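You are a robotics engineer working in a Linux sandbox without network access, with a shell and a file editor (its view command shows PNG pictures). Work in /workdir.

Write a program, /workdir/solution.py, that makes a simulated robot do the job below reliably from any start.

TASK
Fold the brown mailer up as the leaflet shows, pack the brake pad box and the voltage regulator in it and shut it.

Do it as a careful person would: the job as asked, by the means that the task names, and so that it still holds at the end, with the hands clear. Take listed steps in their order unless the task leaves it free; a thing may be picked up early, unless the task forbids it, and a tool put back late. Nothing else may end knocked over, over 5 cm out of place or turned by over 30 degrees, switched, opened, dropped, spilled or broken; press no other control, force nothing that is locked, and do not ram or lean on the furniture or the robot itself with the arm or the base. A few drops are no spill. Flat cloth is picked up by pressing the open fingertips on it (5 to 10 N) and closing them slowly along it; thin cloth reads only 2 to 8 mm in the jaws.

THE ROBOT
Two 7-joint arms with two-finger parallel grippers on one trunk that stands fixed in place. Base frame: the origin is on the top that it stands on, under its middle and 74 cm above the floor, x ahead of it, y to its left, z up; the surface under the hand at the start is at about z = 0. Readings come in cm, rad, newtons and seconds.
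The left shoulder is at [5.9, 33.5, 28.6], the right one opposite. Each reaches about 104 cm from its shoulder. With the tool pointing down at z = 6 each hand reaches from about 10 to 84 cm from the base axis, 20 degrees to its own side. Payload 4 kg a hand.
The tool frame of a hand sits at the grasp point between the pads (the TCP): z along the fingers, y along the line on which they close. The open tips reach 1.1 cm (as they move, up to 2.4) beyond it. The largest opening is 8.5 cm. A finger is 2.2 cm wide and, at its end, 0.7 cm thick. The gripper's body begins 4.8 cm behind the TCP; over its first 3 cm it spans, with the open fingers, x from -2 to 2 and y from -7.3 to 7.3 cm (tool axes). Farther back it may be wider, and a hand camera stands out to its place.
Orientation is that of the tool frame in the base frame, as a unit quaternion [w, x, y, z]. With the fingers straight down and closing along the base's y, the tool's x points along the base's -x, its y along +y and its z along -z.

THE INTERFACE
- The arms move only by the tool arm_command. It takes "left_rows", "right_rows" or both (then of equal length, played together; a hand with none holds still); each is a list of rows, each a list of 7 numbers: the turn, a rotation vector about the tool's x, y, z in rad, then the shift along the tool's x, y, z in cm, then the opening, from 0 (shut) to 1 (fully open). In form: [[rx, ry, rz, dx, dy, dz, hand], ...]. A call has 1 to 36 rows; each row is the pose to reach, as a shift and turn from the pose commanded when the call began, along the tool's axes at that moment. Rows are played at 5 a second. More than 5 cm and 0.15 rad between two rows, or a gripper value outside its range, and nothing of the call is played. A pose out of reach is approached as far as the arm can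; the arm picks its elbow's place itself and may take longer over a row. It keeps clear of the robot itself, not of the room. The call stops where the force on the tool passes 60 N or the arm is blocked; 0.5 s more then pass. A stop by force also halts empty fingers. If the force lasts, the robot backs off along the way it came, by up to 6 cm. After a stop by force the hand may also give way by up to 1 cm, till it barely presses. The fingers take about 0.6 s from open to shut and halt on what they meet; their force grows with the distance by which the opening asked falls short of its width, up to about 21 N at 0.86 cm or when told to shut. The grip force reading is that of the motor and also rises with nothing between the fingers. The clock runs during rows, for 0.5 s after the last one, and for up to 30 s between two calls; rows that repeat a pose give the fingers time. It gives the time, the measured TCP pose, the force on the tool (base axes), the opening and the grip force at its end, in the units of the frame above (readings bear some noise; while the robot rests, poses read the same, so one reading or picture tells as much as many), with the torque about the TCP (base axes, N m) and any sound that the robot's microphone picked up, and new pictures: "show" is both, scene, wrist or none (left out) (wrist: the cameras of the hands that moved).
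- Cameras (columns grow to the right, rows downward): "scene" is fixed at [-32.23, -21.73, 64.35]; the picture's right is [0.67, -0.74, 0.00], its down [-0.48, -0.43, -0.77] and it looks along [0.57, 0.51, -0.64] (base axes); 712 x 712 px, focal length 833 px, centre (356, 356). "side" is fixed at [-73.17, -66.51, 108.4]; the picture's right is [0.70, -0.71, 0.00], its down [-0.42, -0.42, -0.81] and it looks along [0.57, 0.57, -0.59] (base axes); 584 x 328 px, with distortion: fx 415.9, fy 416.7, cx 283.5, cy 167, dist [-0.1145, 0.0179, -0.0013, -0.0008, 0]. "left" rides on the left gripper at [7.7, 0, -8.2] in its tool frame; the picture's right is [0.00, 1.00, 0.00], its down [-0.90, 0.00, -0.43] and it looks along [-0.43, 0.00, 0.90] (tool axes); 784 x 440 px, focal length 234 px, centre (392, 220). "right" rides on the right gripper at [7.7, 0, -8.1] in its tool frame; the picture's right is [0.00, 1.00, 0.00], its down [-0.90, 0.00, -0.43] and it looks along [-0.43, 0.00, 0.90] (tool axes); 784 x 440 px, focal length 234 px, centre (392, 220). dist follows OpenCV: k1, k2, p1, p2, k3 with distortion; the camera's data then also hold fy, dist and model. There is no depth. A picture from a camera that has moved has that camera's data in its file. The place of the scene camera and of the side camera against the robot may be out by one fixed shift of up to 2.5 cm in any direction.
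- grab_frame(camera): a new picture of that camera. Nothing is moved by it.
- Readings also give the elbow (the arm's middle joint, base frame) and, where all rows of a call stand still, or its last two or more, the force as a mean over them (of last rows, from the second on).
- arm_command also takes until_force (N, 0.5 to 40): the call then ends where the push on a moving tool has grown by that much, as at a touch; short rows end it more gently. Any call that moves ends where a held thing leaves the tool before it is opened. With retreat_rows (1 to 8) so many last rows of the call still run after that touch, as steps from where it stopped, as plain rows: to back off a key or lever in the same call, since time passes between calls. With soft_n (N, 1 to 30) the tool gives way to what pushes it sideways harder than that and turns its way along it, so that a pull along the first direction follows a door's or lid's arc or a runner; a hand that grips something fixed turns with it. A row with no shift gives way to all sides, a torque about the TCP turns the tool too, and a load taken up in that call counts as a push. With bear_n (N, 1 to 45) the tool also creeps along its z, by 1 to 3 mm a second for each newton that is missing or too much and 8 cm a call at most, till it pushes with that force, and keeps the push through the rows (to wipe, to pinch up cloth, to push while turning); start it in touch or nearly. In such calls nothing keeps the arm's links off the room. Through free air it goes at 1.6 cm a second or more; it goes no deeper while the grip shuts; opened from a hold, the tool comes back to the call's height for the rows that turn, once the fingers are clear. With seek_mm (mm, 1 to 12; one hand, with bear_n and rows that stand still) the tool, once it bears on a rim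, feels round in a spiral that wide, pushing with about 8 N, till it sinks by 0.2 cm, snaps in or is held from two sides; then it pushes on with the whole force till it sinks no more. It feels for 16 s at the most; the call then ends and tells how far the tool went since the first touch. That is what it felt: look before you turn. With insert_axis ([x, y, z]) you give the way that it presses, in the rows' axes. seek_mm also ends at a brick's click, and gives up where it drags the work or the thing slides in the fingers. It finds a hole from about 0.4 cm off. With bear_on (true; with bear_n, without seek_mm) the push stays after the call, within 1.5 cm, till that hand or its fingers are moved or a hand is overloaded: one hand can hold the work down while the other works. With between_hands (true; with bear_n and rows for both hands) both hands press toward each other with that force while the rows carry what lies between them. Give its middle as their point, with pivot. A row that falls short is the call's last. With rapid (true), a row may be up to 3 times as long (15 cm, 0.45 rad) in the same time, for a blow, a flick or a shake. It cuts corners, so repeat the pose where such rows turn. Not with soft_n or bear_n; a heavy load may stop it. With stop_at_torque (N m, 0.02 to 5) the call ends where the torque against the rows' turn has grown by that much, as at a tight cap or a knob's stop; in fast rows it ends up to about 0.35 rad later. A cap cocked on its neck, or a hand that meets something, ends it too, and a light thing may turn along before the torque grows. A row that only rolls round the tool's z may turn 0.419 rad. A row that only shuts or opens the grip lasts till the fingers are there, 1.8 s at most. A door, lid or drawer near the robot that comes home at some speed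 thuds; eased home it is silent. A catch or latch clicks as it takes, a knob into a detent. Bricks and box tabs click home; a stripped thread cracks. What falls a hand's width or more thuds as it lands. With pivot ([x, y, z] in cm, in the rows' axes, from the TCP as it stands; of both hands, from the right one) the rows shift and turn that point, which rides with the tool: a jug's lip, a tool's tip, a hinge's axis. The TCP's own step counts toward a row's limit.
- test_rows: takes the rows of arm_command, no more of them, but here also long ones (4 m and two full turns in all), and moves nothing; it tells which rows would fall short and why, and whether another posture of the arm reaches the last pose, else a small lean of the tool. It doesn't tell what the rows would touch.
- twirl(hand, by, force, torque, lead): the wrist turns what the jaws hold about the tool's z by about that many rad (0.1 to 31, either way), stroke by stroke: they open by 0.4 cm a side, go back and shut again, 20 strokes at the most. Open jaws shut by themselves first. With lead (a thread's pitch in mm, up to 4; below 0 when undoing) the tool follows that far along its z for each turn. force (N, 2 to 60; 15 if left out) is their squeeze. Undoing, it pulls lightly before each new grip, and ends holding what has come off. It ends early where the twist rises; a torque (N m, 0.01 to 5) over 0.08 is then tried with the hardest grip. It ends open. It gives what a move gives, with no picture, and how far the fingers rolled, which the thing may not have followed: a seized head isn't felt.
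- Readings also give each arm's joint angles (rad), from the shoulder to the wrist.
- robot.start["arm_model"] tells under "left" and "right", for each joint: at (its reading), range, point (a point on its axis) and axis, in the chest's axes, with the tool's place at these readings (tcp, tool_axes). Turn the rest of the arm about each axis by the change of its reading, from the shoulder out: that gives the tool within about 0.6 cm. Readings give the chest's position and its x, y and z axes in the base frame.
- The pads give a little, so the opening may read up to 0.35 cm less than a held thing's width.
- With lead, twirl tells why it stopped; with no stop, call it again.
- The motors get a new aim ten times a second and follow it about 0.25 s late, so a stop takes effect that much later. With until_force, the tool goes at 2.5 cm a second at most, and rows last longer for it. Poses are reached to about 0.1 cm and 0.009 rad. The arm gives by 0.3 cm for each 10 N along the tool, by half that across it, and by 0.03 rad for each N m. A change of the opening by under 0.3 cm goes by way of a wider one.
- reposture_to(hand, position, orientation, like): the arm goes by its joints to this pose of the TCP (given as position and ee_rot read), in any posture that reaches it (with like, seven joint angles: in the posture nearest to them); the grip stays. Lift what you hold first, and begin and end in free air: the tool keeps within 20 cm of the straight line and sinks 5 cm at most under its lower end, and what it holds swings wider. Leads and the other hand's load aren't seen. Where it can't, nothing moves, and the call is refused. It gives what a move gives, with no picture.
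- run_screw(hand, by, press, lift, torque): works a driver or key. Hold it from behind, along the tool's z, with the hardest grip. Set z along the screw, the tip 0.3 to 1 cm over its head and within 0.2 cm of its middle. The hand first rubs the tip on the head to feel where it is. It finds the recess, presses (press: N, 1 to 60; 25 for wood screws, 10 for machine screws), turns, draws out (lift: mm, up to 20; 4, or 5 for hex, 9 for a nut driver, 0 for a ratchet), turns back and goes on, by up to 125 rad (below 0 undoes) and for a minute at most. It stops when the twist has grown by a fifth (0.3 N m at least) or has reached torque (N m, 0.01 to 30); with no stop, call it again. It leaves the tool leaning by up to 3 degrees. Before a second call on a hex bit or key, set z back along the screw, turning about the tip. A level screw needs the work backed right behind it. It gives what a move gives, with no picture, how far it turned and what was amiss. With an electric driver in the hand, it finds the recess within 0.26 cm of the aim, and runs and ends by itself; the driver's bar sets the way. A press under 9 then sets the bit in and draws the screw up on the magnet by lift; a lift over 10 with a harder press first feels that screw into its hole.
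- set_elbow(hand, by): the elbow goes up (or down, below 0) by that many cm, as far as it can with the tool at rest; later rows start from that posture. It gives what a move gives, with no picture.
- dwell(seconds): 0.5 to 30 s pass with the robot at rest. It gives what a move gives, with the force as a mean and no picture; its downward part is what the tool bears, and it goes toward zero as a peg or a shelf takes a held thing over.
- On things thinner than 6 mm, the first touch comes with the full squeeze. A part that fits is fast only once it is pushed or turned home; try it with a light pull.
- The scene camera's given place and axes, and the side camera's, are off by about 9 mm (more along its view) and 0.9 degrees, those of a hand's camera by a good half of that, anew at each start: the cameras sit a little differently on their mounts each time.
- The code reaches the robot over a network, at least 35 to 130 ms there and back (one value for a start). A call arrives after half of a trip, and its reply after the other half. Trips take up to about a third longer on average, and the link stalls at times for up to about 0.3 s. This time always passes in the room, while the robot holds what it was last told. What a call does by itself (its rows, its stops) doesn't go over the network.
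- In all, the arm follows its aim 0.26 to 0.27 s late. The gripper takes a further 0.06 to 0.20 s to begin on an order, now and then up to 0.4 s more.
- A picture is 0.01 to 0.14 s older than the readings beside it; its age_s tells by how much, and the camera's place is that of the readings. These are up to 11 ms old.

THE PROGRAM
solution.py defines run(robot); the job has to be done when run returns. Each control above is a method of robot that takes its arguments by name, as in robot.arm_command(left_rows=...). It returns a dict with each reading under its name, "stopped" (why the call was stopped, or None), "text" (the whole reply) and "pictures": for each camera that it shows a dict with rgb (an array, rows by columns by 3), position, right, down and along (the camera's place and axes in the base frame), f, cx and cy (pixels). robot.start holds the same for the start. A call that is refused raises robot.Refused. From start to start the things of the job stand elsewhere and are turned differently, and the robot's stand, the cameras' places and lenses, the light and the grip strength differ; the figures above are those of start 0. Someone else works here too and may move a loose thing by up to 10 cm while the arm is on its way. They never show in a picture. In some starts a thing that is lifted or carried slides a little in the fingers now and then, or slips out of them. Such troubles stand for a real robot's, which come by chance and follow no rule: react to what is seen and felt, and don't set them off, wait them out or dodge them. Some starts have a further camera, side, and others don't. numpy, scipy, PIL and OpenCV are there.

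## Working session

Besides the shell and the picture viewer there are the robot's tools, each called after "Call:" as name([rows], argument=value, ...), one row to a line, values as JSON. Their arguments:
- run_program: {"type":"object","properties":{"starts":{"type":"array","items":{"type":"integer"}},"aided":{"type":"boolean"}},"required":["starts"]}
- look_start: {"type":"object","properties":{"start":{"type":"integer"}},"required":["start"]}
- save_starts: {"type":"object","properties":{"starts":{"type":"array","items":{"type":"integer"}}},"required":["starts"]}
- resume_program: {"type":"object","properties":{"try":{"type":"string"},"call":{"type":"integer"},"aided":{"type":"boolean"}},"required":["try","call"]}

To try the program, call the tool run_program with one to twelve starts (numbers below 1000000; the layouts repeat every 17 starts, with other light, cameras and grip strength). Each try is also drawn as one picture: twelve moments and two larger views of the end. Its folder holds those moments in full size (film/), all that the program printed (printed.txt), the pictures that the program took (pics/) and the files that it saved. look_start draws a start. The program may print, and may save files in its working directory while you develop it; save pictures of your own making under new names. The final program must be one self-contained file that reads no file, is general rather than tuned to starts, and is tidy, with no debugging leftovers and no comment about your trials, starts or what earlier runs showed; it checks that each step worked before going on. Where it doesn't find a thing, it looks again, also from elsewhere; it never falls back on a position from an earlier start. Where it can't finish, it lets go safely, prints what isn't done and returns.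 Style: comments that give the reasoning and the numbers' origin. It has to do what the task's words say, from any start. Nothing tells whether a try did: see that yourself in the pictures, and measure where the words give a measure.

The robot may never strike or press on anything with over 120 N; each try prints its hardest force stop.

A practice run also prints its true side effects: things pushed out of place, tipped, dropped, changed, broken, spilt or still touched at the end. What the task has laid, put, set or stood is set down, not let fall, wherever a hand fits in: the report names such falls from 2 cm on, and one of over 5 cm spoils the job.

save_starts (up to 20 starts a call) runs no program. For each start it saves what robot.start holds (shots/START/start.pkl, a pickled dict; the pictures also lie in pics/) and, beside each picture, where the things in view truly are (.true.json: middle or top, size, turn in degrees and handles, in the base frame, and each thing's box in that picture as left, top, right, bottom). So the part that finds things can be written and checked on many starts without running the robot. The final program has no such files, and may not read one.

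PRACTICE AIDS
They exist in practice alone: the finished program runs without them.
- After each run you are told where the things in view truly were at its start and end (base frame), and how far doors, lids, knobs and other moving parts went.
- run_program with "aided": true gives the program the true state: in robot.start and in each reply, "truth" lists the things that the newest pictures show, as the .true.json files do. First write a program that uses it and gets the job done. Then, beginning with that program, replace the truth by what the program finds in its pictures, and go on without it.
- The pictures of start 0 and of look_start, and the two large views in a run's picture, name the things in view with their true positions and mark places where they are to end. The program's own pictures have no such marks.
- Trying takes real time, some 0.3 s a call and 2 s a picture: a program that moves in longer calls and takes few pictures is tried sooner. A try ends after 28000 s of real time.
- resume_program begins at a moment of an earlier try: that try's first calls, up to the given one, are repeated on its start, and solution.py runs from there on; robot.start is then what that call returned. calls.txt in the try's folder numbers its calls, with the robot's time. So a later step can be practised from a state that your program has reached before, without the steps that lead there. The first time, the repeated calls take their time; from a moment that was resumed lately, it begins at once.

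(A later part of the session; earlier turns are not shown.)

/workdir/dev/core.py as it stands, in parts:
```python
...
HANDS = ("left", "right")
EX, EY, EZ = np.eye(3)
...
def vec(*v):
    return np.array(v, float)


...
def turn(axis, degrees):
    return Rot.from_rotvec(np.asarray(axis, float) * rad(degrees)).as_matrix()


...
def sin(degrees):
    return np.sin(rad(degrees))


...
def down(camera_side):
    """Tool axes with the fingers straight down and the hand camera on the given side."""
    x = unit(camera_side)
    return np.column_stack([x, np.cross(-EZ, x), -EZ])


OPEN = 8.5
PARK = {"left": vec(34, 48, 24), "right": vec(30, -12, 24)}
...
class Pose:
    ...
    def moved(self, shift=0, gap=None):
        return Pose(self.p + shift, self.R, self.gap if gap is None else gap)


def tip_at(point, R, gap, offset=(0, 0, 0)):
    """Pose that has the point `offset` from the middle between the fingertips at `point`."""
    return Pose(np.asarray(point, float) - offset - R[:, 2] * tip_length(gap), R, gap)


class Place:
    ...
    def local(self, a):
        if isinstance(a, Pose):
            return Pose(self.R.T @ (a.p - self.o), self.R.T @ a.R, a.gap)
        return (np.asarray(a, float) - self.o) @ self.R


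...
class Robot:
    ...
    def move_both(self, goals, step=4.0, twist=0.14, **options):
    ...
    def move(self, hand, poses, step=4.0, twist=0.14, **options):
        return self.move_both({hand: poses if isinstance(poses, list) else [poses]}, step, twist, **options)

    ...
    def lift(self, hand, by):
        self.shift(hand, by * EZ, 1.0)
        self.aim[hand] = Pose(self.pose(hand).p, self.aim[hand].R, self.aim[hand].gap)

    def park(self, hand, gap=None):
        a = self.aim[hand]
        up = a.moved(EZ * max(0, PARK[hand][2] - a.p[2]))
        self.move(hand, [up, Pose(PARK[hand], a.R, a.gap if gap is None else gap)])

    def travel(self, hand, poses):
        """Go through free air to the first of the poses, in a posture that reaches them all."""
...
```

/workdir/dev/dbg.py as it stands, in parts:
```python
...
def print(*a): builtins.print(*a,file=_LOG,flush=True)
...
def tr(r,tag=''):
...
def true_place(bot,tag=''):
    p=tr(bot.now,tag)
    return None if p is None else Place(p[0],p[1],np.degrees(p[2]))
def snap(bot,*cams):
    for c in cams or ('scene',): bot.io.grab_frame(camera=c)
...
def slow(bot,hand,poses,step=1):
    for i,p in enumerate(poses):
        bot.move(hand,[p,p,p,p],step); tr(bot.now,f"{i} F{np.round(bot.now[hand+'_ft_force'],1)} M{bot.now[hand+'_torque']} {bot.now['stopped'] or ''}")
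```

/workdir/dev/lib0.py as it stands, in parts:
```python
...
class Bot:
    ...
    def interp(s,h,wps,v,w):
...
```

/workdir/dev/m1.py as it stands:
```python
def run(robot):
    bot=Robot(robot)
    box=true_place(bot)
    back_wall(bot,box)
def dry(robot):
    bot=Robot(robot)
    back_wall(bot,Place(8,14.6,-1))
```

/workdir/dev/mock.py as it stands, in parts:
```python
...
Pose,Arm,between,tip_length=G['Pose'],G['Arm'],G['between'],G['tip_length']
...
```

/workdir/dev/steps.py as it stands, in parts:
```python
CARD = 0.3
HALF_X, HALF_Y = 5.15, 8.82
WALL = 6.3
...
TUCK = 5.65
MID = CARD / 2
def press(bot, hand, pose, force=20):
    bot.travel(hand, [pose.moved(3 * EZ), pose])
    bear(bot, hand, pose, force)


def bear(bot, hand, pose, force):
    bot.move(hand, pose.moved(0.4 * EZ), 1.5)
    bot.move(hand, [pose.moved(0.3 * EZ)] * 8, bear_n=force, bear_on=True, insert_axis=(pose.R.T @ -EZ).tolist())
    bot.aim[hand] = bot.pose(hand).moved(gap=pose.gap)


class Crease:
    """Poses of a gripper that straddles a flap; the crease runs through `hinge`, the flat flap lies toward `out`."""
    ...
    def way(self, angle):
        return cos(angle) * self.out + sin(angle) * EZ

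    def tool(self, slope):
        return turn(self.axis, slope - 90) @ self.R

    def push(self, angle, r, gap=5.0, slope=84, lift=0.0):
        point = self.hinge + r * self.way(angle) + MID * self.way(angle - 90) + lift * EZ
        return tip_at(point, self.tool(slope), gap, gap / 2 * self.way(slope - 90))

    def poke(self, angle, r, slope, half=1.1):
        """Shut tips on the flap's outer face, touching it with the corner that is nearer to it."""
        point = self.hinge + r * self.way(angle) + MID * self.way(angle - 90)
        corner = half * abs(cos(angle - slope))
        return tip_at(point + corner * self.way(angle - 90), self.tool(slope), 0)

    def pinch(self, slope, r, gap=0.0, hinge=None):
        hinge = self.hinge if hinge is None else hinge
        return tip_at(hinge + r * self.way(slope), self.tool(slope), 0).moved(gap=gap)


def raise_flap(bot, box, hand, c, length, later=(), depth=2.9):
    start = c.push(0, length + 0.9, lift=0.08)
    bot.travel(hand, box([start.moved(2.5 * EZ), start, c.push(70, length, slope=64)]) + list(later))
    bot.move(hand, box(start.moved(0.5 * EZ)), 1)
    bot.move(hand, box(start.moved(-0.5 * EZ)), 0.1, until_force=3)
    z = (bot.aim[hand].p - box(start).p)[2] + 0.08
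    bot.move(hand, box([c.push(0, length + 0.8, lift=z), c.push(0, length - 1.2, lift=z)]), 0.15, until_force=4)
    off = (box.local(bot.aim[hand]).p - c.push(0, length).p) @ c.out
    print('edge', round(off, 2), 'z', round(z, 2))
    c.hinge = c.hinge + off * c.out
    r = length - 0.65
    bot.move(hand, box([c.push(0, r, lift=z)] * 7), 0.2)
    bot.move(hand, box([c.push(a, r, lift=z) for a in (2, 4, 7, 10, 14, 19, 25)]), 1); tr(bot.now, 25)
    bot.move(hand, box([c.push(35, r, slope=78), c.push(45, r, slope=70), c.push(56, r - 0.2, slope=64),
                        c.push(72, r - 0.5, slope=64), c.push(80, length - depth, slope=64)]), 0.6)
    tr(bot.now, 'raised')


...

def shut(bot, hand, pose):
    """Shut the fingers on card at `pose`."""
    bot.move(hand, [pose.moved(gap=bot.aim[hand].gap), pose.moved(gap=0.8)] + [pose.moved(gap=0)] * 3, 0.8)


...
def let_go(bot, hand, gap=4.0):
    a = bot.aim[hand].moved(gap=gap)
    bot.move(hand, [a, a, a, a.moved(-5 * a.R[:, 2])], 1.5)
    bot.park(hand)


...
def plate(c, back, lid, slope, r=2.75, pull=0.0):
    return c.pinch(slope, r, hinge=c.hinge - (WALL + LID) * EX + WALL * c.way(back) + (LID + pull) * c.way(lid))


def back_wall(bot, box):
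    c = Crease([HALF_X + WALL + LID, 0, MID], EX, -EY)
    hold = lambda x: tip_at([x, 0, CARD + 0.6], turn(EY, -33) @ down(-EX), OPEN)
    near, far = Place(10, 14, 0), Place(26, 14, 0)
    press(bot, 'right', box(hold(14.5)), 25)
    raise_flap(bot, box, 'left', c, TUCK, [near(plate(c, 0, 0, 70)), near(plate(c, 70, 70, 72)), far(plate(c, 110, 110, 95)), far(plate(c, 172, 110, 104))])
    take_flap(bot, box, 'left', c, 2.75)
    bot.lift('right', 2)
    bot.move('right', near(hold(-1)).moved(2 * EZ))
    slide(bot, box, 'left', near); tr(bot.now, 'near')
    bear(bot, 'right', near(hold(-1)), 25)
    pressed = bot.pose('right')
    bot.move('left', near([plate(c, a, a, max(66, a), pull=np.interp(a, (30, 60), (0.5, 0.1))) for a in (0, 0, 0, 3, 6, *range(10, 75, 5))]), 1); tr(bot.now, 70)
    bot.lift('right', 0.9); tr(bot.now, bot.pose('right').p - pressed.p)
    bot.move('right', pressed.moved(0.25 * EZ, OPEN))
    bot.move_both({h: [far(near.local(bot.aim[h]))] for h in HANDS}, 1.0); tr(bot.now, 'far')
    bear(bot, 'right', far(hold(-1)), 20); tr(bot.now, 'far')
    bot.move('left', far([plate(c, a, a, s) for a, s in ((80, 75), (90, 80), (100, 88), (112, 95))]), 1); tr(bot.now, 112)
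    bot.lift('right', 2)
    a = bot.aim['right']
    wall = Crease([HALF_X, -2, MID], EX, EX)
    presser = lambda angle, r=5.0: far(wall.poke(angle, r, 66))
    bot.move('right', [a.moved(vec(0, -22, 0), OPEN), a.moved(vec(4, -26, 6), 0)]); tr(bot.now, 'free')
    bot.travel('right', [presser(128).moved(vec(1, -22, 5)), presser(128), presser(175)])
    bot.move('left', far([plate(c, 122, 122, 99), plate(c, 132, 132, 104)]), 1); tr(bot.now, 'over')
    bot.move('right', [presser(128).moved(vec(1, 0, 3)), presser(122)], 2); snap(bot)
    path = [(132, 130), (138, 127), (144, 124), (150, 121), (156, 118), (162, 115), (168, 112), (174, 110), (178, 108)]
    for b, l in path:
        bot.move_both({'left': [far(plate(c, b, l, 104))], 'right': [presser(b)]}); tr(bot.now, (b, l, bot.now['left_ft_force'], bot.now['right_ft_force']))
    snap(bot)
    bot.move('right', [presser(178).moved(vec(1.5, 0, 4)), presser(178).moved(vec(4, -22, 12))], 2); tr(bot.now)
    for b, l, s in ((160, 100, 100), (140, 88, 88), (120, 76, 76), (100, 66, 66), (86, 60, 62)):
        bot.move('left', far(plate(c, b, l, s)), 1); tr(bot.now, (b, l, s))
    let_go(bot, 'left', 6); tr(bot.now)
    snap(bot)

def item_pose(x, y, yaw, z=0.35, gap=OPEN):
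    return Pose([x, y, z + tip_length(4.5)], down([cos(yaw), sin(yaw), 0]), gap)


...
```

View /workdir/start0/pics/000_scene.png

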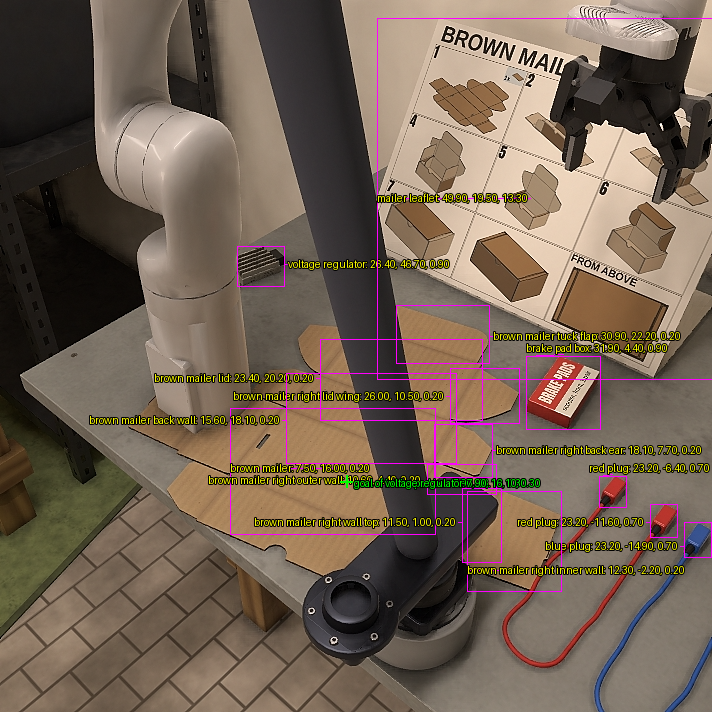

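View /workdir/start0/pics/000_right.png

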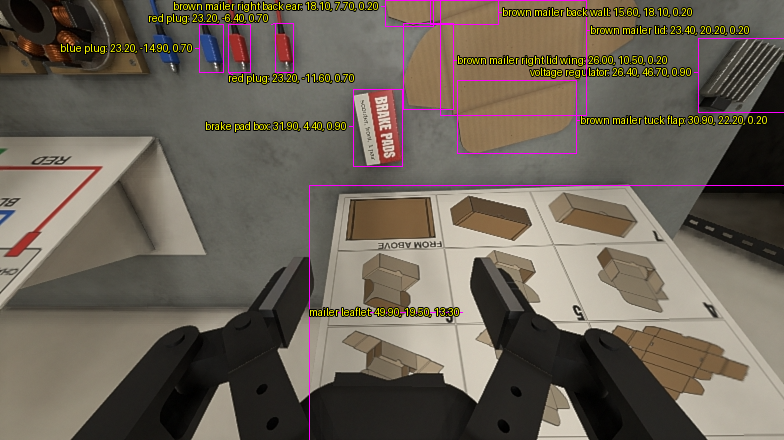

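```bash
cd /workdir; cat shots/7/pics/*scene*.true.json | python3 -c "
import json,sys
d=json.load(sys.stdin)
for t in (d if isinstance(d,list) else d.get('things',d)): print(t)
" | cut -c1-420; ls shots/7/pics; cat runs/012_start7/calls.txt | head -20 | cut -c1-150
```

```text
{'name': 'brown mailer', 'centre': [9.0, 14.6, 0.2], 'size': [17.6, 10.3, 0.3], 'yaw': -91.0, 'tilt': 0, 'foot_top_z': [0.0, 0.3], 'box': [268, 432, 380, 506]}
{'name': 'brake pad box', 'centre': [27.0, -3.2, 0.9], 'size': [8.5, 4.8, 1.8], 'yaw': -22.0, 'tilt': 0, 'foot_top_z': [0.0, 1.8], 'box': [447, 469, 506, 507]}
{'name': 'brown mailer inside', 'top': [9.4, 14.6, 0.3], 'size': [13.2, 7.6], 'yaw': -91.0}
{'name': 'voltage regulator', 'centre': [26.6, 44.3, 0.9], 'size': [6.8, 4.4, 1.8], 'yaw': 151.0, 'tilt': 0, 'foot_top_z': [0.0, 1.8], 'box': [288, 327, 325, 351]}
{'name': 'mailer leaflet', 'centre': [50.0, 21.8, 13.3], 'size': [42.0, 19.3, 26.5], 'yaw': -89.0, 'tilt': 0, 'foot_top_z': [0.0, 26.5], 'box': [366, 180, 575, 440]}
{'name': 'brown mailer tuck flap', 'centre': [33.2, 14.2, 0.2], 'handles': [[35.2, 14.2, 0.2]], 'moves': 'turns', 'axis': [-0.02, -1.0, 0.0], 'pivot': [30.4, 14.3, 0.2], 'now': -0.0, 'shut_open': [90.0, 0.0], 'box': [397, 389, 469, 445]}
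{'name': 'brown mailer right lid wing', 'centre': [25.3, 4.3, 0.2], 'handles': [[26.2, 2.0, 0.2]], 'moves': 'turns', 'axis': [-1.0, 0.02, 0.0], 'pivot': [25.2, 6.6, 0.2], 'now': 0.0, 'shut_open': [90.0, 0.0], 'box': [407, 449, 460, 482]}
{'name': 'brown mailer lid', 'centre': [25.5, 14.3, 0.2], 'moves': 'turns', 'axis': [-0.02, -1.0, 0.0], 'pivot': [20.5, 14.4, 0.2], 'now': -0.0, 'shut_open': [90.0, 0.0], 'box': [352, 397, 451, 473]}
{'name': 'brown mailer left lid wing', 'centre': [25.6, 24.3, 0.2], 'handles': [[26.6, 26.6, 0.2]], 'moves': 'turns', 'axis': [1.0, -0.02, 0.0], 'pivot': [25.4, 22.0, 0.2], 'now': 0.0, 'shut_open': [90.0, 0.0], 'box': [348, 386, 392, 420]}
{'name': 'brown mailer back wall', 'centre': [17.3, 14.5, 0.2], 'moves': 'turns', 'axis': [-0.02, -1.0, 0.0], 'pivot': [14.2, 14.5, 0.2], 'now': -0.0, 'shut_open': [90.0, 0.0], 'box': [320, 418, 409, 493]}
{'name': 'brown mailer right back ear', 'centre': [17.0, 3.7, 0.2], 'handles': [[16.6, 2.1, 0.2]], 'moves': 'turns', 'axis': [-1.0, 0.02, 0.0], 'pivot': [17.2, 6.0, 0.2], 'now': 0.0, 'shut_open': [90.0, 0.0], 'box': [381, 477, 418, 510]}
{'name': 'red plug', 'centre': [23.2, -11.4, 0.7], 'size': [1.3, 1.3, 4.6], 'yaw': -90.0, 'tilt': 90, 'foot_top_z': [0.0, 1.3], 'box': [482, 523, 504, 540]}
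{'name': 'brown mailer left back ear', 'centre': [17.4, 25.2, 0.2], 'handles': [[17.0, 26.9, 0.2]], 'moves': 'turns', 'axis': [1.0, -0.02, 0.0], 'pivot': [17.5, 23.0, 0.2], 'now': 0.0, 'shut_open': [90.0, 0.0], 'box': [307, 407, 347, 432]}
{'name': 'red plug', 'centre': [23.2, -16.6, 0.7], 'size': [1.3, 1.3, 4.6], 'yaw': -90.0, 'tilt': 90, 'foot_top_z': [0.0, 1.3]}
{'name': 'blue plug', 'centre': [23.2, -19.9, 0.7], 'size': [1.3, 1.3, 4.6], 'yaw': -90.0, 'tilt': 90, 'foot_top_z': [0.0, 1.3]}
000_left.json
000_left.png
000_left.true.json
000_right.json
000_right.png
000_right.true.json
000_scene.json
000_scene.png
000_scene.true.json
000_side.json
000_side.png
000_side.true.json
1 2.2 s arm_command
2 4.3 s reposture_to
3 6.7 s arm_command
4 10.2 s arm_command
5 14.3 s arm_command
6 17.4 s arm_command
7 19.4 s arm_command
8 21.1 s arm_command
9 38.1 s reposture_to
10 40.4 s arm_command
11 44.3 s arm_command
12 47.3 s arm_command
13 50.2 s arm_command
14 52.1 s arm_command
15 53.5 s arm_command
16 58.8 s reposture_to
17 62.3 s arm_command
18 63.4 s arm_command
19 65.7 s arm_command
20 66.9 s arm_command
```

```bash
cd /workdir/dev; python3 - <<'E'
s=open('steps.py').read()
s=s.replace("near, far = Place(10, 14, 0), Place(26, 14, 0)","near, far = Place(11, 15, 0), Place(26, 15, 0)")
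s=s.replace("[a.moved(vec(0, -22, 0), OPEN), a.moved(vec(4, -26, 6), 0)]","[a.moved(vec(0, -20, 0), OPEN), Pose(a.p + vec(4, -24, 8), down(-EX), 0)]")
open('steps.py','w').write(s)
E
./B m1.py; python3 mock.py 7
```

```text
17 back_wall:355<dry:400 | right robot 0.66 forearm/mast[ 9. 15.  4.]
19 bear:265<back_wall:357<dry:400 | right robot 0.62 forearm/mast[ 9. 15.  2.]
20 bear:266<back_wall:357<dry:400 | right robot 0.37 forearm/mast[ 9. 15.  2.]
21 back_wall:359<dry:400 | left leaflet 0.07 link[35. 15.  5.]
22 lift:192<back_wall:360<dry:400 | right robot 0.37 forearm/mast[ 9. 15.  3.]
23 back_wall:361<dry:400 | right robot 0.32 forearm/mast[ 9. 15.  2.]
24 back_wall:362<dry:400 | right robot 0.92 forearm/mast[10. 15.  2.]
29 back_wall:369<dry:400 | right robot 1.91 vision/bracket[24. -1.  4.]
43 back_wall:375<dry:400 | left IK 0.11 [ 1.1  0.  -0.1  2.5  0.4  0.6  0. ][20. 15. 15.]
44 back_wall:375<dry:400 | left IK 0.10 [ 1.1  0.  -0.1  2.5  0.4  0.6 -0. ][20. 15. 15.]
calls 54 time 110
```

```bash
cd /workdir/dev; python3 - <<'E'
s=open('steps.py').read()
s=s.replace("hold = lambda x: tip_at([x, 0, CARD + 0.6], turn(EY, -33) @ down(-EX), OPEN)","hold = lambda x, lean=33: tip_at([x, 0, CARD + 1.1 * sin(lean)], turn(EY, -lean) @ down(-EX), OPEN)")
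s=s.replace("near(hold(-1))","near(hold(-1, 20))")
s=s.replace("""    bot.move_both({h: [far(near.local(bot.aim[h]))] for h in HANDS}, 1.0); tr(bot.now, 'far')""",
"""    bot.move_both({'left': [far(near.local(bot.aim['left']))], 'right': [far(hold(-1)).moved(0.25 * EZ)]}, 1.0); tr(bot.now, 'far')""")
open('steps.py','w').write(s)
E
./B m1.py; python3 mock.py 7
```

```text
21 back_wall:359<dry:400 | left leaflet 0.07 link[35. 15.  5.]
29 back_wall:369<dry:400 | right robot 1.91 vision/bracket[24. -1.  4.]
43 back_wall:375<dry:400 | left IK 0.11 [ 1.1  0.  -0.1  2.5  0.4  0.6  0. ][20. 15. 15.]
44 back_wall:375<dry:400 | left IK 0.10 [ 1.1  0.  -0.1  2.5  0.4  0.6 -0. ][20. 15. 15.]
calls 54 time 110
```

Call:
resume_program(try="012_start7", call=14, aided=true)

```text
start 7: the program ran to its end; ended at 171 s after 54 calls; force stops 0; side effects: none; picture: runs/025_start7/film.png
truly, at the start (base frame, cm): brown mailer middle [9.0, 14.6, 0.2], turned -91.0 degrees; brake pad box middle [27.0, -3.2, 0.9], turned -22.0 degrees; brown mailer inside top [9.4, 14.6, 0.3], turned -91.0 degrees; voltage regulator middle [26.6, 44.3, 0.9], turned 151.0 degrees; mailer leaflet middle [50.0, 21.8, 13.3], turned -89.0 degrees; brown mailer tuck flap middle [33.2, 14.2, 0.2], turned to -0.0 degrees (shut 90.0, open 0.0); brown mailer right lid wing middle [25.3, 4.3, 0.2], turned to 0.0 degrees (shut 90.0, open 0.0); brown mailer lid middle [25.5, 14.3, 0.2], turned to -0.0 degrees (shut 90.0, open 0.0); brown mailer left lid wing middle [25.6, 24.3, 0.2], turned to 0.0 degrees (shut 90.0, open 0.0); brown mailer back wall middle [17.3, 14.5, 0.2], turned to -0.0 degrees (shut 90.0, open 0.0); brown mailer right back ear middle [17.0, 3.7, 0.2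], turned to 0.0 degrees (shut 90.0, open 0.0); red plug middle [23.2, -11.4, 0.7], turned -90.0 degrees; brown mailer left back ear middle [17.4, 25.2, 0.2], turned to 0.0 degrees (shut 90.0, open 0.0); red plug middle [23.2, -16.6, 0.7], turned -90.0 degrees; blue plug middle [23.2, -19.9, 0.7], turned -90.0 degrees
truly, at the end (base frame, cm): brown mailer middle [27.4, 15.5, 0.2], turned -90.0 degrees; brake pad box middle [35.0, -18.1, 0.9], turned -90.0 degrees; brown mailer inside top [27.8, 15.5, 0.3], turned -90.0 degrees; voltage regulator middle [32.0, 46.0, 0.9], turned 180.0 degrees; brown mailer right lid wing middle [35.4, 5.5, 10.9], turned to 0.3 degrees (shut 90.0, open 0.0); brown mailer right inner wall middle [27.4, -3.4, 0.2], turned to -0.0 degrees (shut 90.0, open 0.0); red plug middle [23.2, -11.4, 0.7], turned -90.0 degrees; brown mailer right wall top middle [27.4, 0.0, 0.2], turned to -0.0 degrees (shut 90.0, open 0.0); red plug middle [23.2, -16.6, 0.7], turned -90.0 degrees; brown mailer right back ear middle [34.0, 5.0, 3.0], turned to -28.8 degrees (shut 90.0, open 0.0); blue plug middle [23.2, -19.9, 0.7], turned -90.0 degrees; brown mailer right outer wall middle [27.4, 3.5, 0.2], turned to 0.2 degrees (shut 90.0, open 0.0); blue plug middle [23.2, -25.1, 0.7], turned -90.0 degrees; brown mailer right front ear middle [19.2, 4.8, 0.2], turned to 0.2 degrees (shut 90.0, open 0.0); brown mailer lid middle [35.5, 15.5, 10.9], turned to -17.3 degrees (shut 90.0, open 0.0); red lead middle [11.4, -14.0, 0.3]
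truly, parts that move: brown mailer tuck flap turns from 90 (shut) to 0 (open) degrees: -0 at the start, -28.8 to 74.4 on the way, -4.1 at the end; brown mailer right lid wing turns from 90 (shut) to 0 (open) degrees: 0 at the start, 0 to 0.3 on the way, 0.3 at the end; brown mailer lid turns from 90 (shut) to 0 (open) degrees: -0 at the start, -43.5 to 7.2 on the way, -17.3 at the end; brown mailer left lid wing turns from 90 (shut) to 0 (open) degrees: 0 at the start, 0 to 0.4 on the way, 0.3 at the end; brown mailer back wall turns from 90 (shut) to 0 (open) degrees: -0 at the start, -0 to 157.1 on the way, 81.5 at the end; brown mailer right back ear turns from 90 (shut) to 0 (open) degrees: 0 at the start, -54.9 to 0.2 on the way, -28.8 at the end; brown mailer left back ear turns from 90 (shut) to 0 (open) degrees: 0 at the start, -54.9 to 0.1 on the way, -28.8 at the end; brown mailer right inner wall turns from 90 (shut) to 0 (open) degrees: -0 at the start, -0 to -0 on the way, -0 at the end
```

```bash
cd /workdir/dev; ./LS; ./V p3 p2 p1 f9
```

```text
025_start7
TR 52.1 ([9.0, 14.6, 0.2], -1.0, 0)
travel left room 0.14 [-0.6 0.2 -0.2 1.9 0.1 1.2 2. ] [ 0.9 0. -0.3 2.5 0.4 0.6 0. ]
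edge 0.0 z 0.06
TR 25 88.5 ([9.0, 14.7, 0.2], -1.0, 0) T=23
TR raised 92.2 ([9.0, 14.7, 0.2], -1.2, 0) T=74
TR taken 0.3 95.3 ([9.0, 14.7, 0.2], -1.2, 0) T=70
TR near 99.4 ([11.0, 15.2, 0.2], -0.3, 0) T=69
TR 70 109.7 ([11.0, 15.3, 0.2], -0.3, 0) B=65 L=7 T=-2
TR [-0.01 0.05 0.05] 110.6 ([11.0, 15.3, 0.2], -0.5, 1) F=1 B=65 L=7 T=-2
TR far 115.2 ([25.0, 15.2, 0.4], -0.7, 2) F=2 B=60 L=5 T=3
TR far 118.3 ([25.1, 15.2, 0.3], -0.7, 1) F=2 B=62 L=5 T=2
TR 112 122.5 ([25.1, 15.2, 0.2], -0.7, 0) F=1 B=104 L=7 T=-16
TR free 127.2 ([25.0, 15.1, 0.2], -0.1, 0) B=104 L=7 T=-16
TR over 141.7 ([25.7, 15.2, 0.2], 0.1, 0) F=1 L=6 T=-29
TR (132, 130, [-1.9, -0.4, 3.4], [2.1, -0.6, 0.0]) 146.2 ([25.7, 15.1, 0.2], 0.3, 0) F=1 B=130 T=-26
TR (138, 127, [-3.9, 1.3, 4.4], [4.0, -1.3, 0.8]) 147.1 ([25.7, 15.1, 0.2], 0.3, 0) F=1 B=134 L=-6 T=-24
TR (144, 124, [-8.0, 2.1, 7.9], [5.4, -0.6, 6.7]) 148.0 ([25.7, 15.1, 0.2], 0.3, 0) F=1 B=138 L=-10 T=-24 lBe=-2 rBe=-2
TR (150, 121, [-11.5, 3.0, 11.9], [8.1, -0.4, 9.3]) 148.8 ([25.7, 15.1, 0.2], 0.3, 0) F=1 B=141 L=-14 T=-24 lBe=-7 rBe=-7
TR (156, 118, [-15.3, 4.8, 17.2], [7.5, -4.1, 14.4]) 149.7 ([25.7, 15.1, 0.2], 0.3, 0) F=1 B=144 L=-18 T=-25 lBe=-13 rBe=-13
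TR (162, 115, [-13.7, 3.1, 19.3], [6.7, -4.5, 16.2]) 150.6 ([25.7, 15.1, 0.2], 0.3, 0) F=1 B=147 L=-25 T=-20 lBe=-21 rBe=-21
TR (168, 112, [-13.4, 2.3, 18.4], [6.9, -6.4, 19.8]) 151.5 ([25.8, 15.1, 0.2], 0.3, 0) F=1 B=150 L=-31 T=-16 lBe=-28 rBe=-28
TR (174, 110, [-12.4, 1.0, 19.2], [7.2, -6.0, 22.8]) 152.4 ([25.8, 15.1, 0.2], 0.3, 0) F=1 B=153 L=-36 T=-14 lBe=-38 rBe=-38
TR (178, 108, [-9.7, 0.5, 16.7], [4.7, -4.8, 22.9]) 153.3 ([25.8, 15.1, 0.2], 0.3, 0) F=1 B=156 L=-43 T=-11 lBe=-52 rBe=-52
TR 157.1 ([27.7, 15.4, 0.2], 0.4, 0) F=1 B=146 L=-17 T=-25
TR (160, 100, 100) 158.6 ([26.7, 15.3, 0.2], 0.0, 0) F=1 B=132 L=-15 T=-16 lBe=-29 rBe=-29
TR (140, 88, 88) 160.3 ([26.1, 15.5, 0.2], 0.0, 0) B=116 L=-17 T=-12 lBe=-29 rBe=-29
TR (120, 76, 76) 162.0 ([24.9, 15.3, 0.3], 0.5, 1) B=96 L=-18 T=-4 lBe=-29 rBe=-29
TR (100, 66, 66) 163.7 ([25.6, 15.5, 0.8], 0.0, 4) B=83 L=-18 T=-4 lBe=-29 rBe=-29
TR (86, 60, 62) 164.9 ([27.4, 15.5, 0.7], -0.1, 3) B=82 L=-18 T=-4 rBe=-29
TR 170.7 ([27.4, 15.5, 0.2], -0.1, 0) L=-17 rBe=-29
['025_start7/pics/069_scene.png', '025_start7/pics/080_scene.png', '025_start7/pics/091_scene.png', '025_start7/film/09_162s.png']
```

View /tmp/v.png

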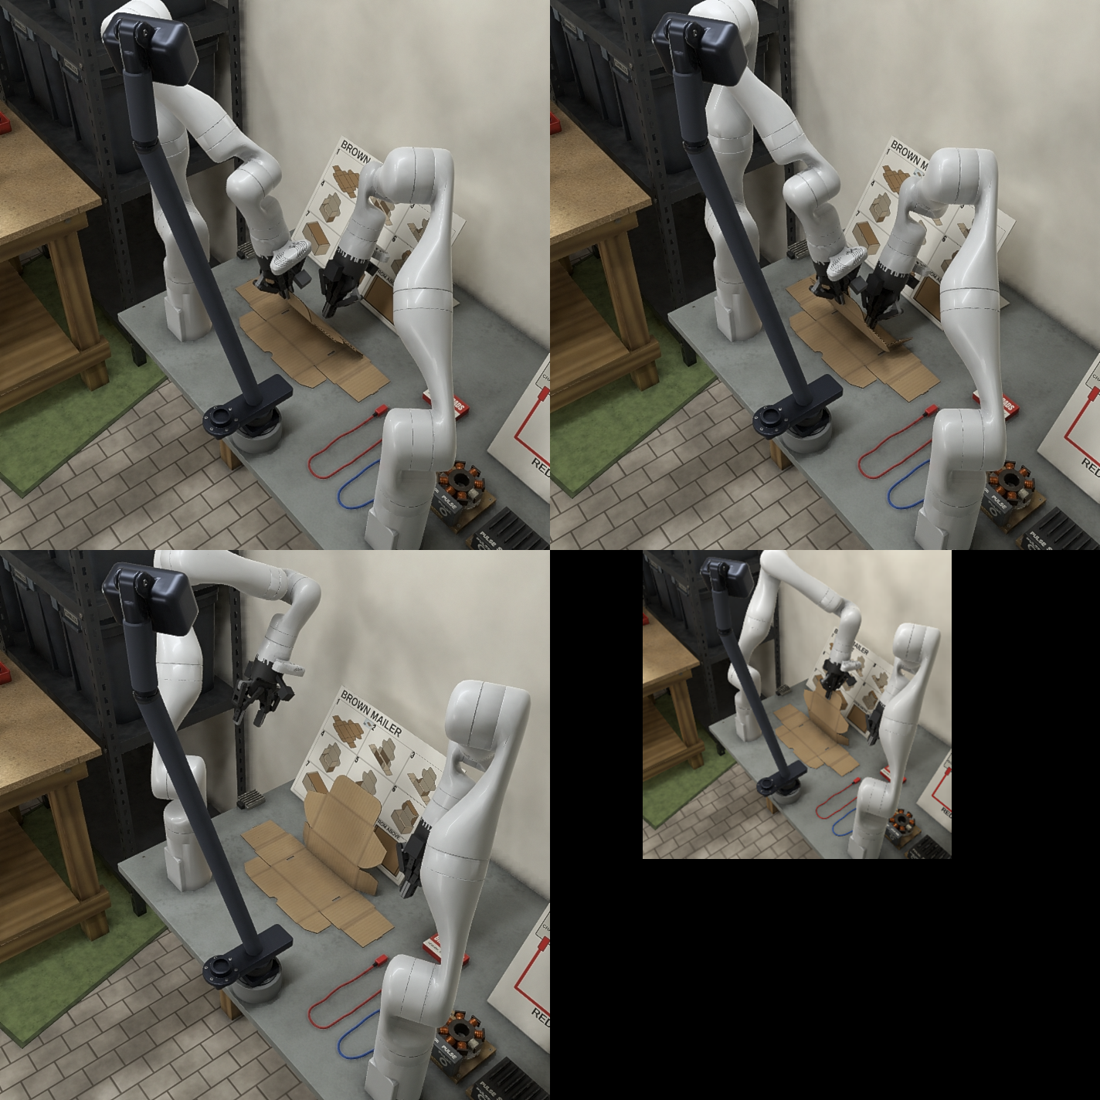

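```bash
cd /workdir/dev
python3 - <<'E'
s=open('steps.py').read()
a=s.index("    path = [(132, 130)"); b=s.index("def item_pose")
s=s[:a]+'''    path = [(132, 131, 131), (140, 137, 130), (148, 142, 127), (156, 147, 123), (164, 152, 119), (172, 156, 115), (180, 160, 112)]
    for p, b, l in path:
        bot.move_both({'left': [far(plate(c, b, l, 104))], 'right': [presser(p)]}, 0.5); tr(bot.now, (b, l, bot.now['left_ft_force'], bot.now['right_ft_force']))
    bot.move_both({'left': far([plate(c, b, l, 104) for b, l in ((150, 117), (140, 120), (132, 116))]), 'right': [presser(p) for p in (158, 140, 120)]}); tr(bot.now)
    bot.move('right', [presser(128).moved(vec(1, 0, 3)), presser(128).moved(vec(1, -22, 5))], 2); tr(bot.now)
    for b, l, s in ((120, 103, 96), (100, 83, 78), (83, 66, 62)):
        bot.move('left', far(plate(c, b, l, s)), 1); tr(bot.now, (b, l, s))
    let_go(bot, 'left', 6); tr(bot.now)


def front_wall(bot, box):
    c = Crease([-HALF_X, -4.5, MID], -EX, EY)
    press(bot, 'left', box(tip_at([0.5, 3.5, CARD], down(-EX), OPEN)), 30); tr(bot.now)
    raise_flap(bot, box, 'right', c, WALL - 0.03, depth=1.5); snap(bot)
    bot.move('right', box([c.push(60, 5, slope=64), c.push(40, 5.5, slope=64), c.push(30, 8, slope=64), c.push(50, 12, slope=64)]), 1); tr(bot.now)
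    bot.park('right')
    bot.lift('left', 2)
    hold = box(tip_at([0, 16, CARD], down(-EX), OPEN))
    bot.move('left', hold.moved(2 * EZ))
    bear(bot, 'left', hold, 35)
    c = Crease([-HALF_X, 2.5, MID], -EX, -EX)
    path = box([c.poke(10, 8, 62), c.poke(15, 5, 62)] + [c.poke(a, 5, np.interp(a, (60, 150), (62, 80))) for a in range(25, 186, 10)])
    bot.travel('right', path)
    bot.move('right', path[1:10], 0.7); tr(bot.now, bot.now['right_ft_force'])
    slow(bot, 'right', path[10:]); snap(bot)
    bot.move('right', path[:6:-1], 1.5); tr(bot.now)
    bot.park('right')
    bot.lift('left', 2); bot.park('left'); tr(bot.now); snap(bot)


'''+s[b:]
s=s.replace("Place(26, 15, 0)","Place(25, 15, 0)")
open('steps.py','w').write(s)
E
cat > m1.py <<'E'
def run(robot):
    bot=Robot(robot)
    back_wall(bot,true_place(bot))
    look(bot)
    front_wall(bot,true_place(bot))
def dry(robot):
    bot=Robot(robot)
    back_wall(bot,Place(8,14.6,-1))
    front_wall(bot,Place(25,15,0))
E
cat >> dbg.py <<'E'
def look(bot):
    bot.move('left',bot.aim['left'],show='scene')
E
./B m1.py; python3 mock.py 7
```

```text
21 back_wall:361<dry:422 | left leaflet 0.07 link[35. 15.  5.]
29 back_wall:371<dry:422 | right robot 0.91 vision/bracket[23. -1.  4.]
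53 bear:267<press:263<front_wall:387 | left IK 0.05 [ 0.5  0.6 -0.2  2.5  0.9  0.1  1.6][26. 18.  2.]
54 bear:268<press:263<front_wall:387 | left IK 0.05 [ 0.5  0.6 -0.1  2.5  0.9  0.1  1.6][26. 18.  2.]
57 travel:217<raise_flap:303<front_wall:388 | hands 0.56 camera/camera
58 raise_flap:304<front_wall:388<dry:423 | hands -0.59 camera/camera
59 raise_flap:305<front_wall:388<dry:423 | hands -0.73 camera/camera
60 raise_flap:307<front_wall:388<dry:423 | hands -1.76 camera/camera
61 raise_flap:312<front_wall:388<dry:423 | hands -2.32 camera/camera
62 raise_flap:313<front_wall:388<dry:423 | hands -2.22 camera/camera
63 raise_flap:314<front_wall:388<dry:423 | hands -0.70 vision/camera
65 front_wall:389<dry:423 | hands 0.14 vision/camera
67 lift:192<front_wall:391<dry:423 | left IK 0.07 [ 0.4  0.5 -0.2  2.5  0.9  0.2  1.6][26. 18.  3.]
68 front_wall:393<dry:423 | left IK -6.19 [ 0.   0.5 -0.1  2.5  1.1  0.   1.9][25. 31.  3.]
69 bear:267<front_wall:394<dry:423 | left IK -7.22 [ 0.3  0.5  0.3  2.5  1.1 -0.1  2. ][25. 31.  2.]
70 bear:268<front_wall:394<dry:423 | left IK -7.26 [ 0.3  0.5  0.3  2.5  1.1 -0.2  2. ][25. 31.  2.]
80 slow:250<front_wall:399<dry:423 | hands 1.01 link/link
81 slow:250<front_wall:399<dry:423 | hands 0.37 link/link
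82 slow:250<front_wall:399<dry:423 | hands -0.04 link/link
83 slow:250<front_wall:399<dry:423 | hands -0.07 link/link
85 front_wall:400<dry:423 | hands -0.07 link/link
87 lift:192<front_wall:402<dry:423 | left IK -6.67 [ 0.1  0.5  0.1  2.5  1.  -0.   2. ][25. 31.  3.]
88 park:198<front_wall:402<dry:423 | left IK -12.41 [-0.3  0.1  0.2  2.  -0.   1.1  3.1][34. 48. 24.]
calls 89 time 197
```

```bash
cd /workdir/dev; python3 - <<'E'
s=open('steps.py').read()
s=s.replace("Place(25, 15, 0)","Place(27, 17, 0)")
s=s.replace("Crease([-HALF_X, -4.5, MID], -EX, EY)","Crease([-HALF_X, 3.0, MID], -EX, EY)")
s=s.replace("tip_at([0.5, 3.5, CARD], down(-EX), OPEN)","tip_at([0.5, -3.5, CARD], down(-EX), OPEN)")
s=s.replace("tip_at([0, 16, CARD], down(-EX), OPEN)","tip_at([1, 17, CARD + 0.15], turn(EY, 8) @ down(-EX), 7.5)")
s=s.replace("Crease([-HALF_X, 2.5, MID], -EX, -EX)","Crease([-HALF_X, 1.5, MID], -EX, -EX)")
open('steps.py','w').write(s)
E
sed -i 's/Place(25,15,0)/Place(27,17,0)/' m1.py
./B m1.py; python3 mock.py 7
```

```text
21 back_wall:361<dry:422 | left leaflet 0.07 link[35. 15.  5.]
34 back_wall:374<dry:422 | right leaflet 0.32 camera[31. 15.  7.]
36 back_wall:377<dry:422 | right leaflet 0.50 camera[31. 15.  7.]
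37 back_wall:377<dry:422 | left IK 0.11 [ 1.  -0.1 -0.2  2.5  0.3  0.7  0.1][20. 17. 17.]
38 back_wall:377<dry:422 | left IK 0.10 [ 1.  -0.1 -0.2  2.5  0.3  0.7  0.1][20. 17. 17.]
39 back_wall:377<dry:422 | left IK 0.10 [ 1.  -0.1 -0.1  2.5  0.4  0.7  0.1][20. 17. 17.]
40 back_wall:377<dry:422 | left IK 0.10 [ 1.  -0.1 -0.1  2.5  0.4  0.6  0.1][20. 17. 17.]
41 back_wall:377<dry:422 | left IK 0.10 [ 1.  -0.1 -0.1  2.5  0.4  0.6  0.2][21. 17. 17.]
42 back_wall:377<dry:422 | left IK 0.10 [ 1.  -0.1 -0.1  2.5  0.4  0.6  0.2][21. 17. 17.]
43 back_wall:378<dry:422 | right leaflet 0.19 camera[31. 15.  7.]
44 back_wall:379<dry:422 | right leaflet 0.69 camera[31. 15.  8.]
57 travel:217<raise_flap:303<front_wall:388 | hands -2.89 forearm/link
58 raise_flap:304<front_wall:388<dry:423 | hands -0.07 camera/block
59 raise_flap:305<front_wall:388<dry:423 | hands -0.10 camera/block
60 raise_flap:307<front_wall:388<dry:423 | hands -0.69 camera/block
61 raise_flap:312<front_wall:388<dry:423 | hands -0.84 camera/block
62 raise_flap:313<front_wall:388<dry:423 | hands -0.83 camera/block
63 raise_flap:314<front_wall:388<dry:423 | hands -0.68 vision/body; right robot 1.89 vision/base[20. 20.  8.]
65 front_wall:389<dry:423 | hands -0.10 vision/body; right robot 0.41 vision/base[16. 20. 10.]
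66 park:198<front_wall:390<dry:423 | right robot 0.41 vision/base[16. 20. 16.]; hands 0.08 forearm/link
88 park:198<front_wall:402<dry:423 | left IK -5.63 [-1.   0.2 -0.7  1.9  0.2  1.2  3.1][33. 44. 24.]
calls 89 time 199
```

```bash
cd /workdir/dev; python3 - <<'E'
s=open('steps.py').read()
s=s.replace("Crease([-HALF_X, 3.0, MID], -EX, EY)","Crease([-HALF_X, -4.0, MID], -EX, -EY)")
s=s.replace("tip_at([0.5, -3.5, CARD], down(-EX), OPEN)","tip_at([1, 4.5, CARD], down(-EX), OPEN)")
open('steps.py','w').write(s)
s=open('core.py').read()
s=s.replace("""        self.move(hand, [up, Pose(PARK[hand], a.R, a.gap if gap is None else gap)])""",
"""        was, then = (p - self.arm[hand].points[1] for p in (a.p - 31 * a.R[:, 2], PARK[hand]))
        swing = np.degrees(np.arctan2(then[1], then[0]) - np.arctan2(was[1], was[0]))
        upright = Rot.align_vectors([-EZ], [a.R[:, 2]])[0].as_matrix() @ a.R
        self.move(hand, [up, Pose(PARK[hand], turn(EZ, swing) @ upright, a.gap if gap is None else gap)])""")
open('core.py','w').write(s)
E
./B m1.py; python3 mock.py 7; grep travel /tmp/log.txt; python3 -c "
import pickle;s=pickle.load(open('/workdir/shots/7/start.pkl','rb'));print(s['arm_model']['right']['range'])"
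```

```text
21 back_wall:364<dry:425 | left leaflet 0.07 link[35. 15.  5.]
34 back_wall:377<dry:425 | right leaflet 0.32 camera[31. 15.  7.]
36 back_wall:380<dry:425 | right leaflet 0.50 camera[31. 15.  7.]
37 back_wall:380<dry:425 | left IK 0.11 [ 1.  -0.1 -0.2  2.5  0.3  0.7  0.1][20. 17. 17.]
38 back_wall:380<dry:425 | left IK 0.10 [ 1.  -0.1 -0.2  2.5  0.3  0.7  0.1][20. 17. 17.]
39 back_wall:380<dry:425 | left IK 0.10 [ 1.  -0.1 -0.1  2.5  0.4  0.7  0.1][20. 17. 17.]
40 back_wall:380<dry:425 | left IK 0.10 [ 1.  -0.1 -0.1  2.5  0.4  0.6  0.1][20. 17. 17.]
41 back_wall:380<dry:425 | left IK 0.10 [ 1.  -0.1 -0.1  2.5  0.4  0.6  0.2][21. 17. 17.]
42 back_wall:380<dry:425 | left IK 0.10 [ 1.  -0.1 -0.1  2.5  0.4  0.6  0.2][21. 17. 17.]
43 back_wall:381<dry:425 | right leaflet 0.19 camera[31. 15.  7.]
44 back_wall:382<dry:425 | right leaflet 0.69 camera[31. 15.  8.]
53 bear:270<press:266<front_wall:390 | left IK 0.10 [ 0.4  0.6 -0.2  2.5  0.9  0.1  1.8][28. 22.  2.]
54 bear:271<press:266<front_wall:390 | left IK 0.10 [ 0.4  0.6 -0.1  2.5  0.8  0.1  1.8][28. 22.  2.]
57 travel:220<raise_flap:306<front_wall:391 | right IK 0.11 [ 1.5  0.4  0.2  1.5  0.   1.2 -2.9][17. 13. 24.]
60 raise_flap:310<front_wall:391<dry:426 | hands 1.36 camera/block
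61 raise_flap:315<front_wall:391<dry:426 | hands 1.21 camera/block
62 raise_flap:316<front_wall:391<dry:426 | hands 0.16 vision/block
63 raise_flap:317<front_wall:391<dry:426 | hands -0.18 vision/block; right robot -1.60 forearm/mast[21. 13.  8.]
65 front_wall:392<dry:426 | hands 0.58 vision/block; right robot -4.91 forearm/mast[16. 13.  7.]
66 park:201<front_wall:393<dry:426 | right robot -2.38 forearm/mast[16. 13. 16.]
71 park:201<travel:208<front_wall:400 | right IK 0.11 [ 1.8  0.2  1.2  2.  -0.2  1.1 -2.9][ 30. -12.  24.]
88 park:201<front_wall:405<dry:426 | left IK -2.65 [-0.7  0.  -0.6  2.1  0.   1.1  3.1][30. 38. 24.]
calls 89 time 198
travel right room 0.63 [ 1.3 -0.   0.1  2.3  0.8  0.8  1.3] [1.6 0.9 0.1 1.8 0.9 0.7 0.8]
travel left room 0.04 [-0.4  0.2  0.   1.9  0.   1.2  2. ] [ 0.8 -0.  -0.3  2.5  0.4  0.6  0.1]
travel right room 0.59 [ 0.5  0.4  0.   1.7 -0.2  1.4 -0.4] [ 0.9  1.  -0.   1.3 -0.3  1.2 -0.8]
travel left room 0.09 [-1.6  0.6 -1.6  2.   0.6  1.3  2.9] [ 0.4  0.6 -0.1  2.5  0.8  0.1  1.8]
travel right room 0.12 [ 1.   0.1  0.2  2.   0.1  1.  -2.4] [ 2.   0.8  0.8  1.8 -0.2  0.7 -2.9]
travel right room 0.74 [ 1.2 -0.   0.1  2.3  0.6  0.8  1.6] [ 1.2  0.9 -0.1  1.5  0.4  0.7  1.6]
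[[-3.05433, 3.05433], [-2.19911, 2.19911], [-3.05433, 3.05433], [0.03491, 2.53073], [-3.05433, 3.05433], [-2.04204, 2.04204], [-3.05433, 3.05433]]
```

```bash
cd /workdir/dev; python3 - <<'E'
s=open('steps.py').read()
a=s.index("    def push("); b=s.index("    def poke(")
s=s[:a]+'''    def push(self, angle, r, gap=5.0, slope=84, depth=0.0):
        """The outer pad, or the side of the shut fingers, on the flap's edge, the tip `depth` beyond it."""
        point = self.hinge + r * self.way(angle) + MID * self.way(angle - 90) - depth * self.way(max(angle, slope))
        return tip_at(point, self.tool(slope), gap, (gap / 2 or -1.1) * self.way(slope - 90))

'''+s[b:]
a=s.index("def raise_flap"); b=s.index("def shut(")
s=s[:a]+'''def raise_flap(bot, box, hand, c, length, later=(), gap=5.0, slope=84, preload=0.65):
    at = lambda angle, r: box(c.push(angle, r, gap, slope))
    start = at(0, length + 0.9)
    bot.travel(hand, [start.moved(2.5 * EZ), start] + list(later))
    bot.move(hand, start.moved(0.6 * EZ), 1)
    bot.move(hand, start.moved(-0.5 * EZ), 0.1, until_force=3)
    z = (bot.aim[hand].p - start.p)[2]
    c.hinge = c.hinge + z * EZ
    bot.move(hand, [at(0, length + 0.8), at(0, length - 1.2)], 0.15, until_force=4)
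    off = box.R.T @ (bot.aim[hand].p - at(0, length).p) @ c.out
    print('edge', round(off, 2), 'z', round(z, 2))
    c.hinge = c.hinge + off * c.out
    r = length - preload
    bot.move(hand, [at(0, r)] * 7, 0.2); tr(bot.now, bot.now[hand + '_ft_force'])
    bot.move(hand, [at(a, r) for a in (2, 4, 7, 10, 14, 19, 25)], 1); tr(bot.now, bot.now[hand + '_ft_force'])
    c.hinge = c.hinge - z * EZ


def take_flap(bot, box, hand, c, length, r):
    edge = length - 0.65
    bot.move(hand, box([c.push(35, edge, slope=78), c.push(45, edge, slope=70), c.push(56, edge - 0.2, slope=64),
                        c.push(72, edge - 0.5, slope=64), c.push(80, r, slope=64)]), 0.6)
    bot.move(hand, box([c.push(80, r, 3, 64), c.push(74, r, 1, 68)] + [c.pinch(70, r)] * 4), 0.35)
    tr(bot.now, f"taken {bot.now[hand + '_gripper_width']}")


'''+s[b:]
s=s.replace("take_flap(bot, box, 'left', c, 2.75)","take_flap(bot, box, 'left', c, TUCK, 2.75)")
a=s.index("def front_wall"); b=s.index("def item_pose")
s=s[:a]+'''def front_wall(bot, box):
    c = Crease([-HALF_X, -2.2, MID], -EX, -EX)
    press(bot, 'left', box(tip_at([2.3, 7.5, CARD], down(-EX), OPEN)), 40); tr(bot.now)
    sweep = lambda: box([c.push(a, WALL - 0.1, 0, np.interp(a, (60, 150), (86, 64)), np.interp(a, (25, 60), (0.3, 1.0))) for a in range(30, 181, 10)])
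    raise_flap(bot, box, 'right', c, WALL, sweep(), 0, 89, 0.75); snap(bot)
    path = sweep()
    bot.move('right', path[:9], 0.7); tr(bot.now, bot.now['right_ft_force'])
    slow(bot, 'right', path[9:]); snap(bot)
    bot.move('right', path[:3:-1], 1.5); tr(bot.now)
    bot.park('right')
    bot.lift('left', 2); bot.park('left'); tr(bot.now); snap(bot)


'''+s[b:]
open('steps.py','w').write(s)
E
./B m1.py; python3 mock.py 7 | grep -v back_wall; grep travel /tmp/log.txt
```

```text
53 bear:270<press:266<front_wall:394 | left IK 0.10 [ 0.2  0.6 -0.2  2.5  0.9  0.1  1.9][29. 24.  2.]
54 bear:271<press:266<front_wall:394 | left IK 0.09 [ 0.2  0.6 -0.2  2.5  0.9  0.1  1.9][29. 24.  2.]
75 lift:192<front_wall:402<dry:423 | left IK 0.12 [ 0.2  0.5 -0.3  2.5  0.8  0.2  1.9][29. 24.  3.]
calls 77 time 168
travel right room 0.63 [ 1.3 -0.   0.1  2.3  0.8  0.8  1.3] [1.6 0.9 0.1 1.8 0.9 0.7 0.8]
travel left room 0.04 [-0.4  0.2  0.   1.9  0.   1.2  2. ] [ 0.8 -0.  -0.3  2.5  0.4  0.6  0.1]
travel right room 0.59 [ 0.5  0.4  0.   1.7 -0.2  1.4 -0.4] [ 0.9  1.  -0.   1.3 -0.3  1.2 -0.8]
travel left room 0.09 [-1.6  0.6 -1.6  2.   0.6  1.3  2.9] [ 0.3  0.6 -0.1  2.5  0.8  0.1  2. ]
travel right room 0.65 [ 0.7  0.1 -0.   2.   0.   1.   2.4] [1.6 0.9 0.2 1.7 0.5 0.6 1.2]
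```

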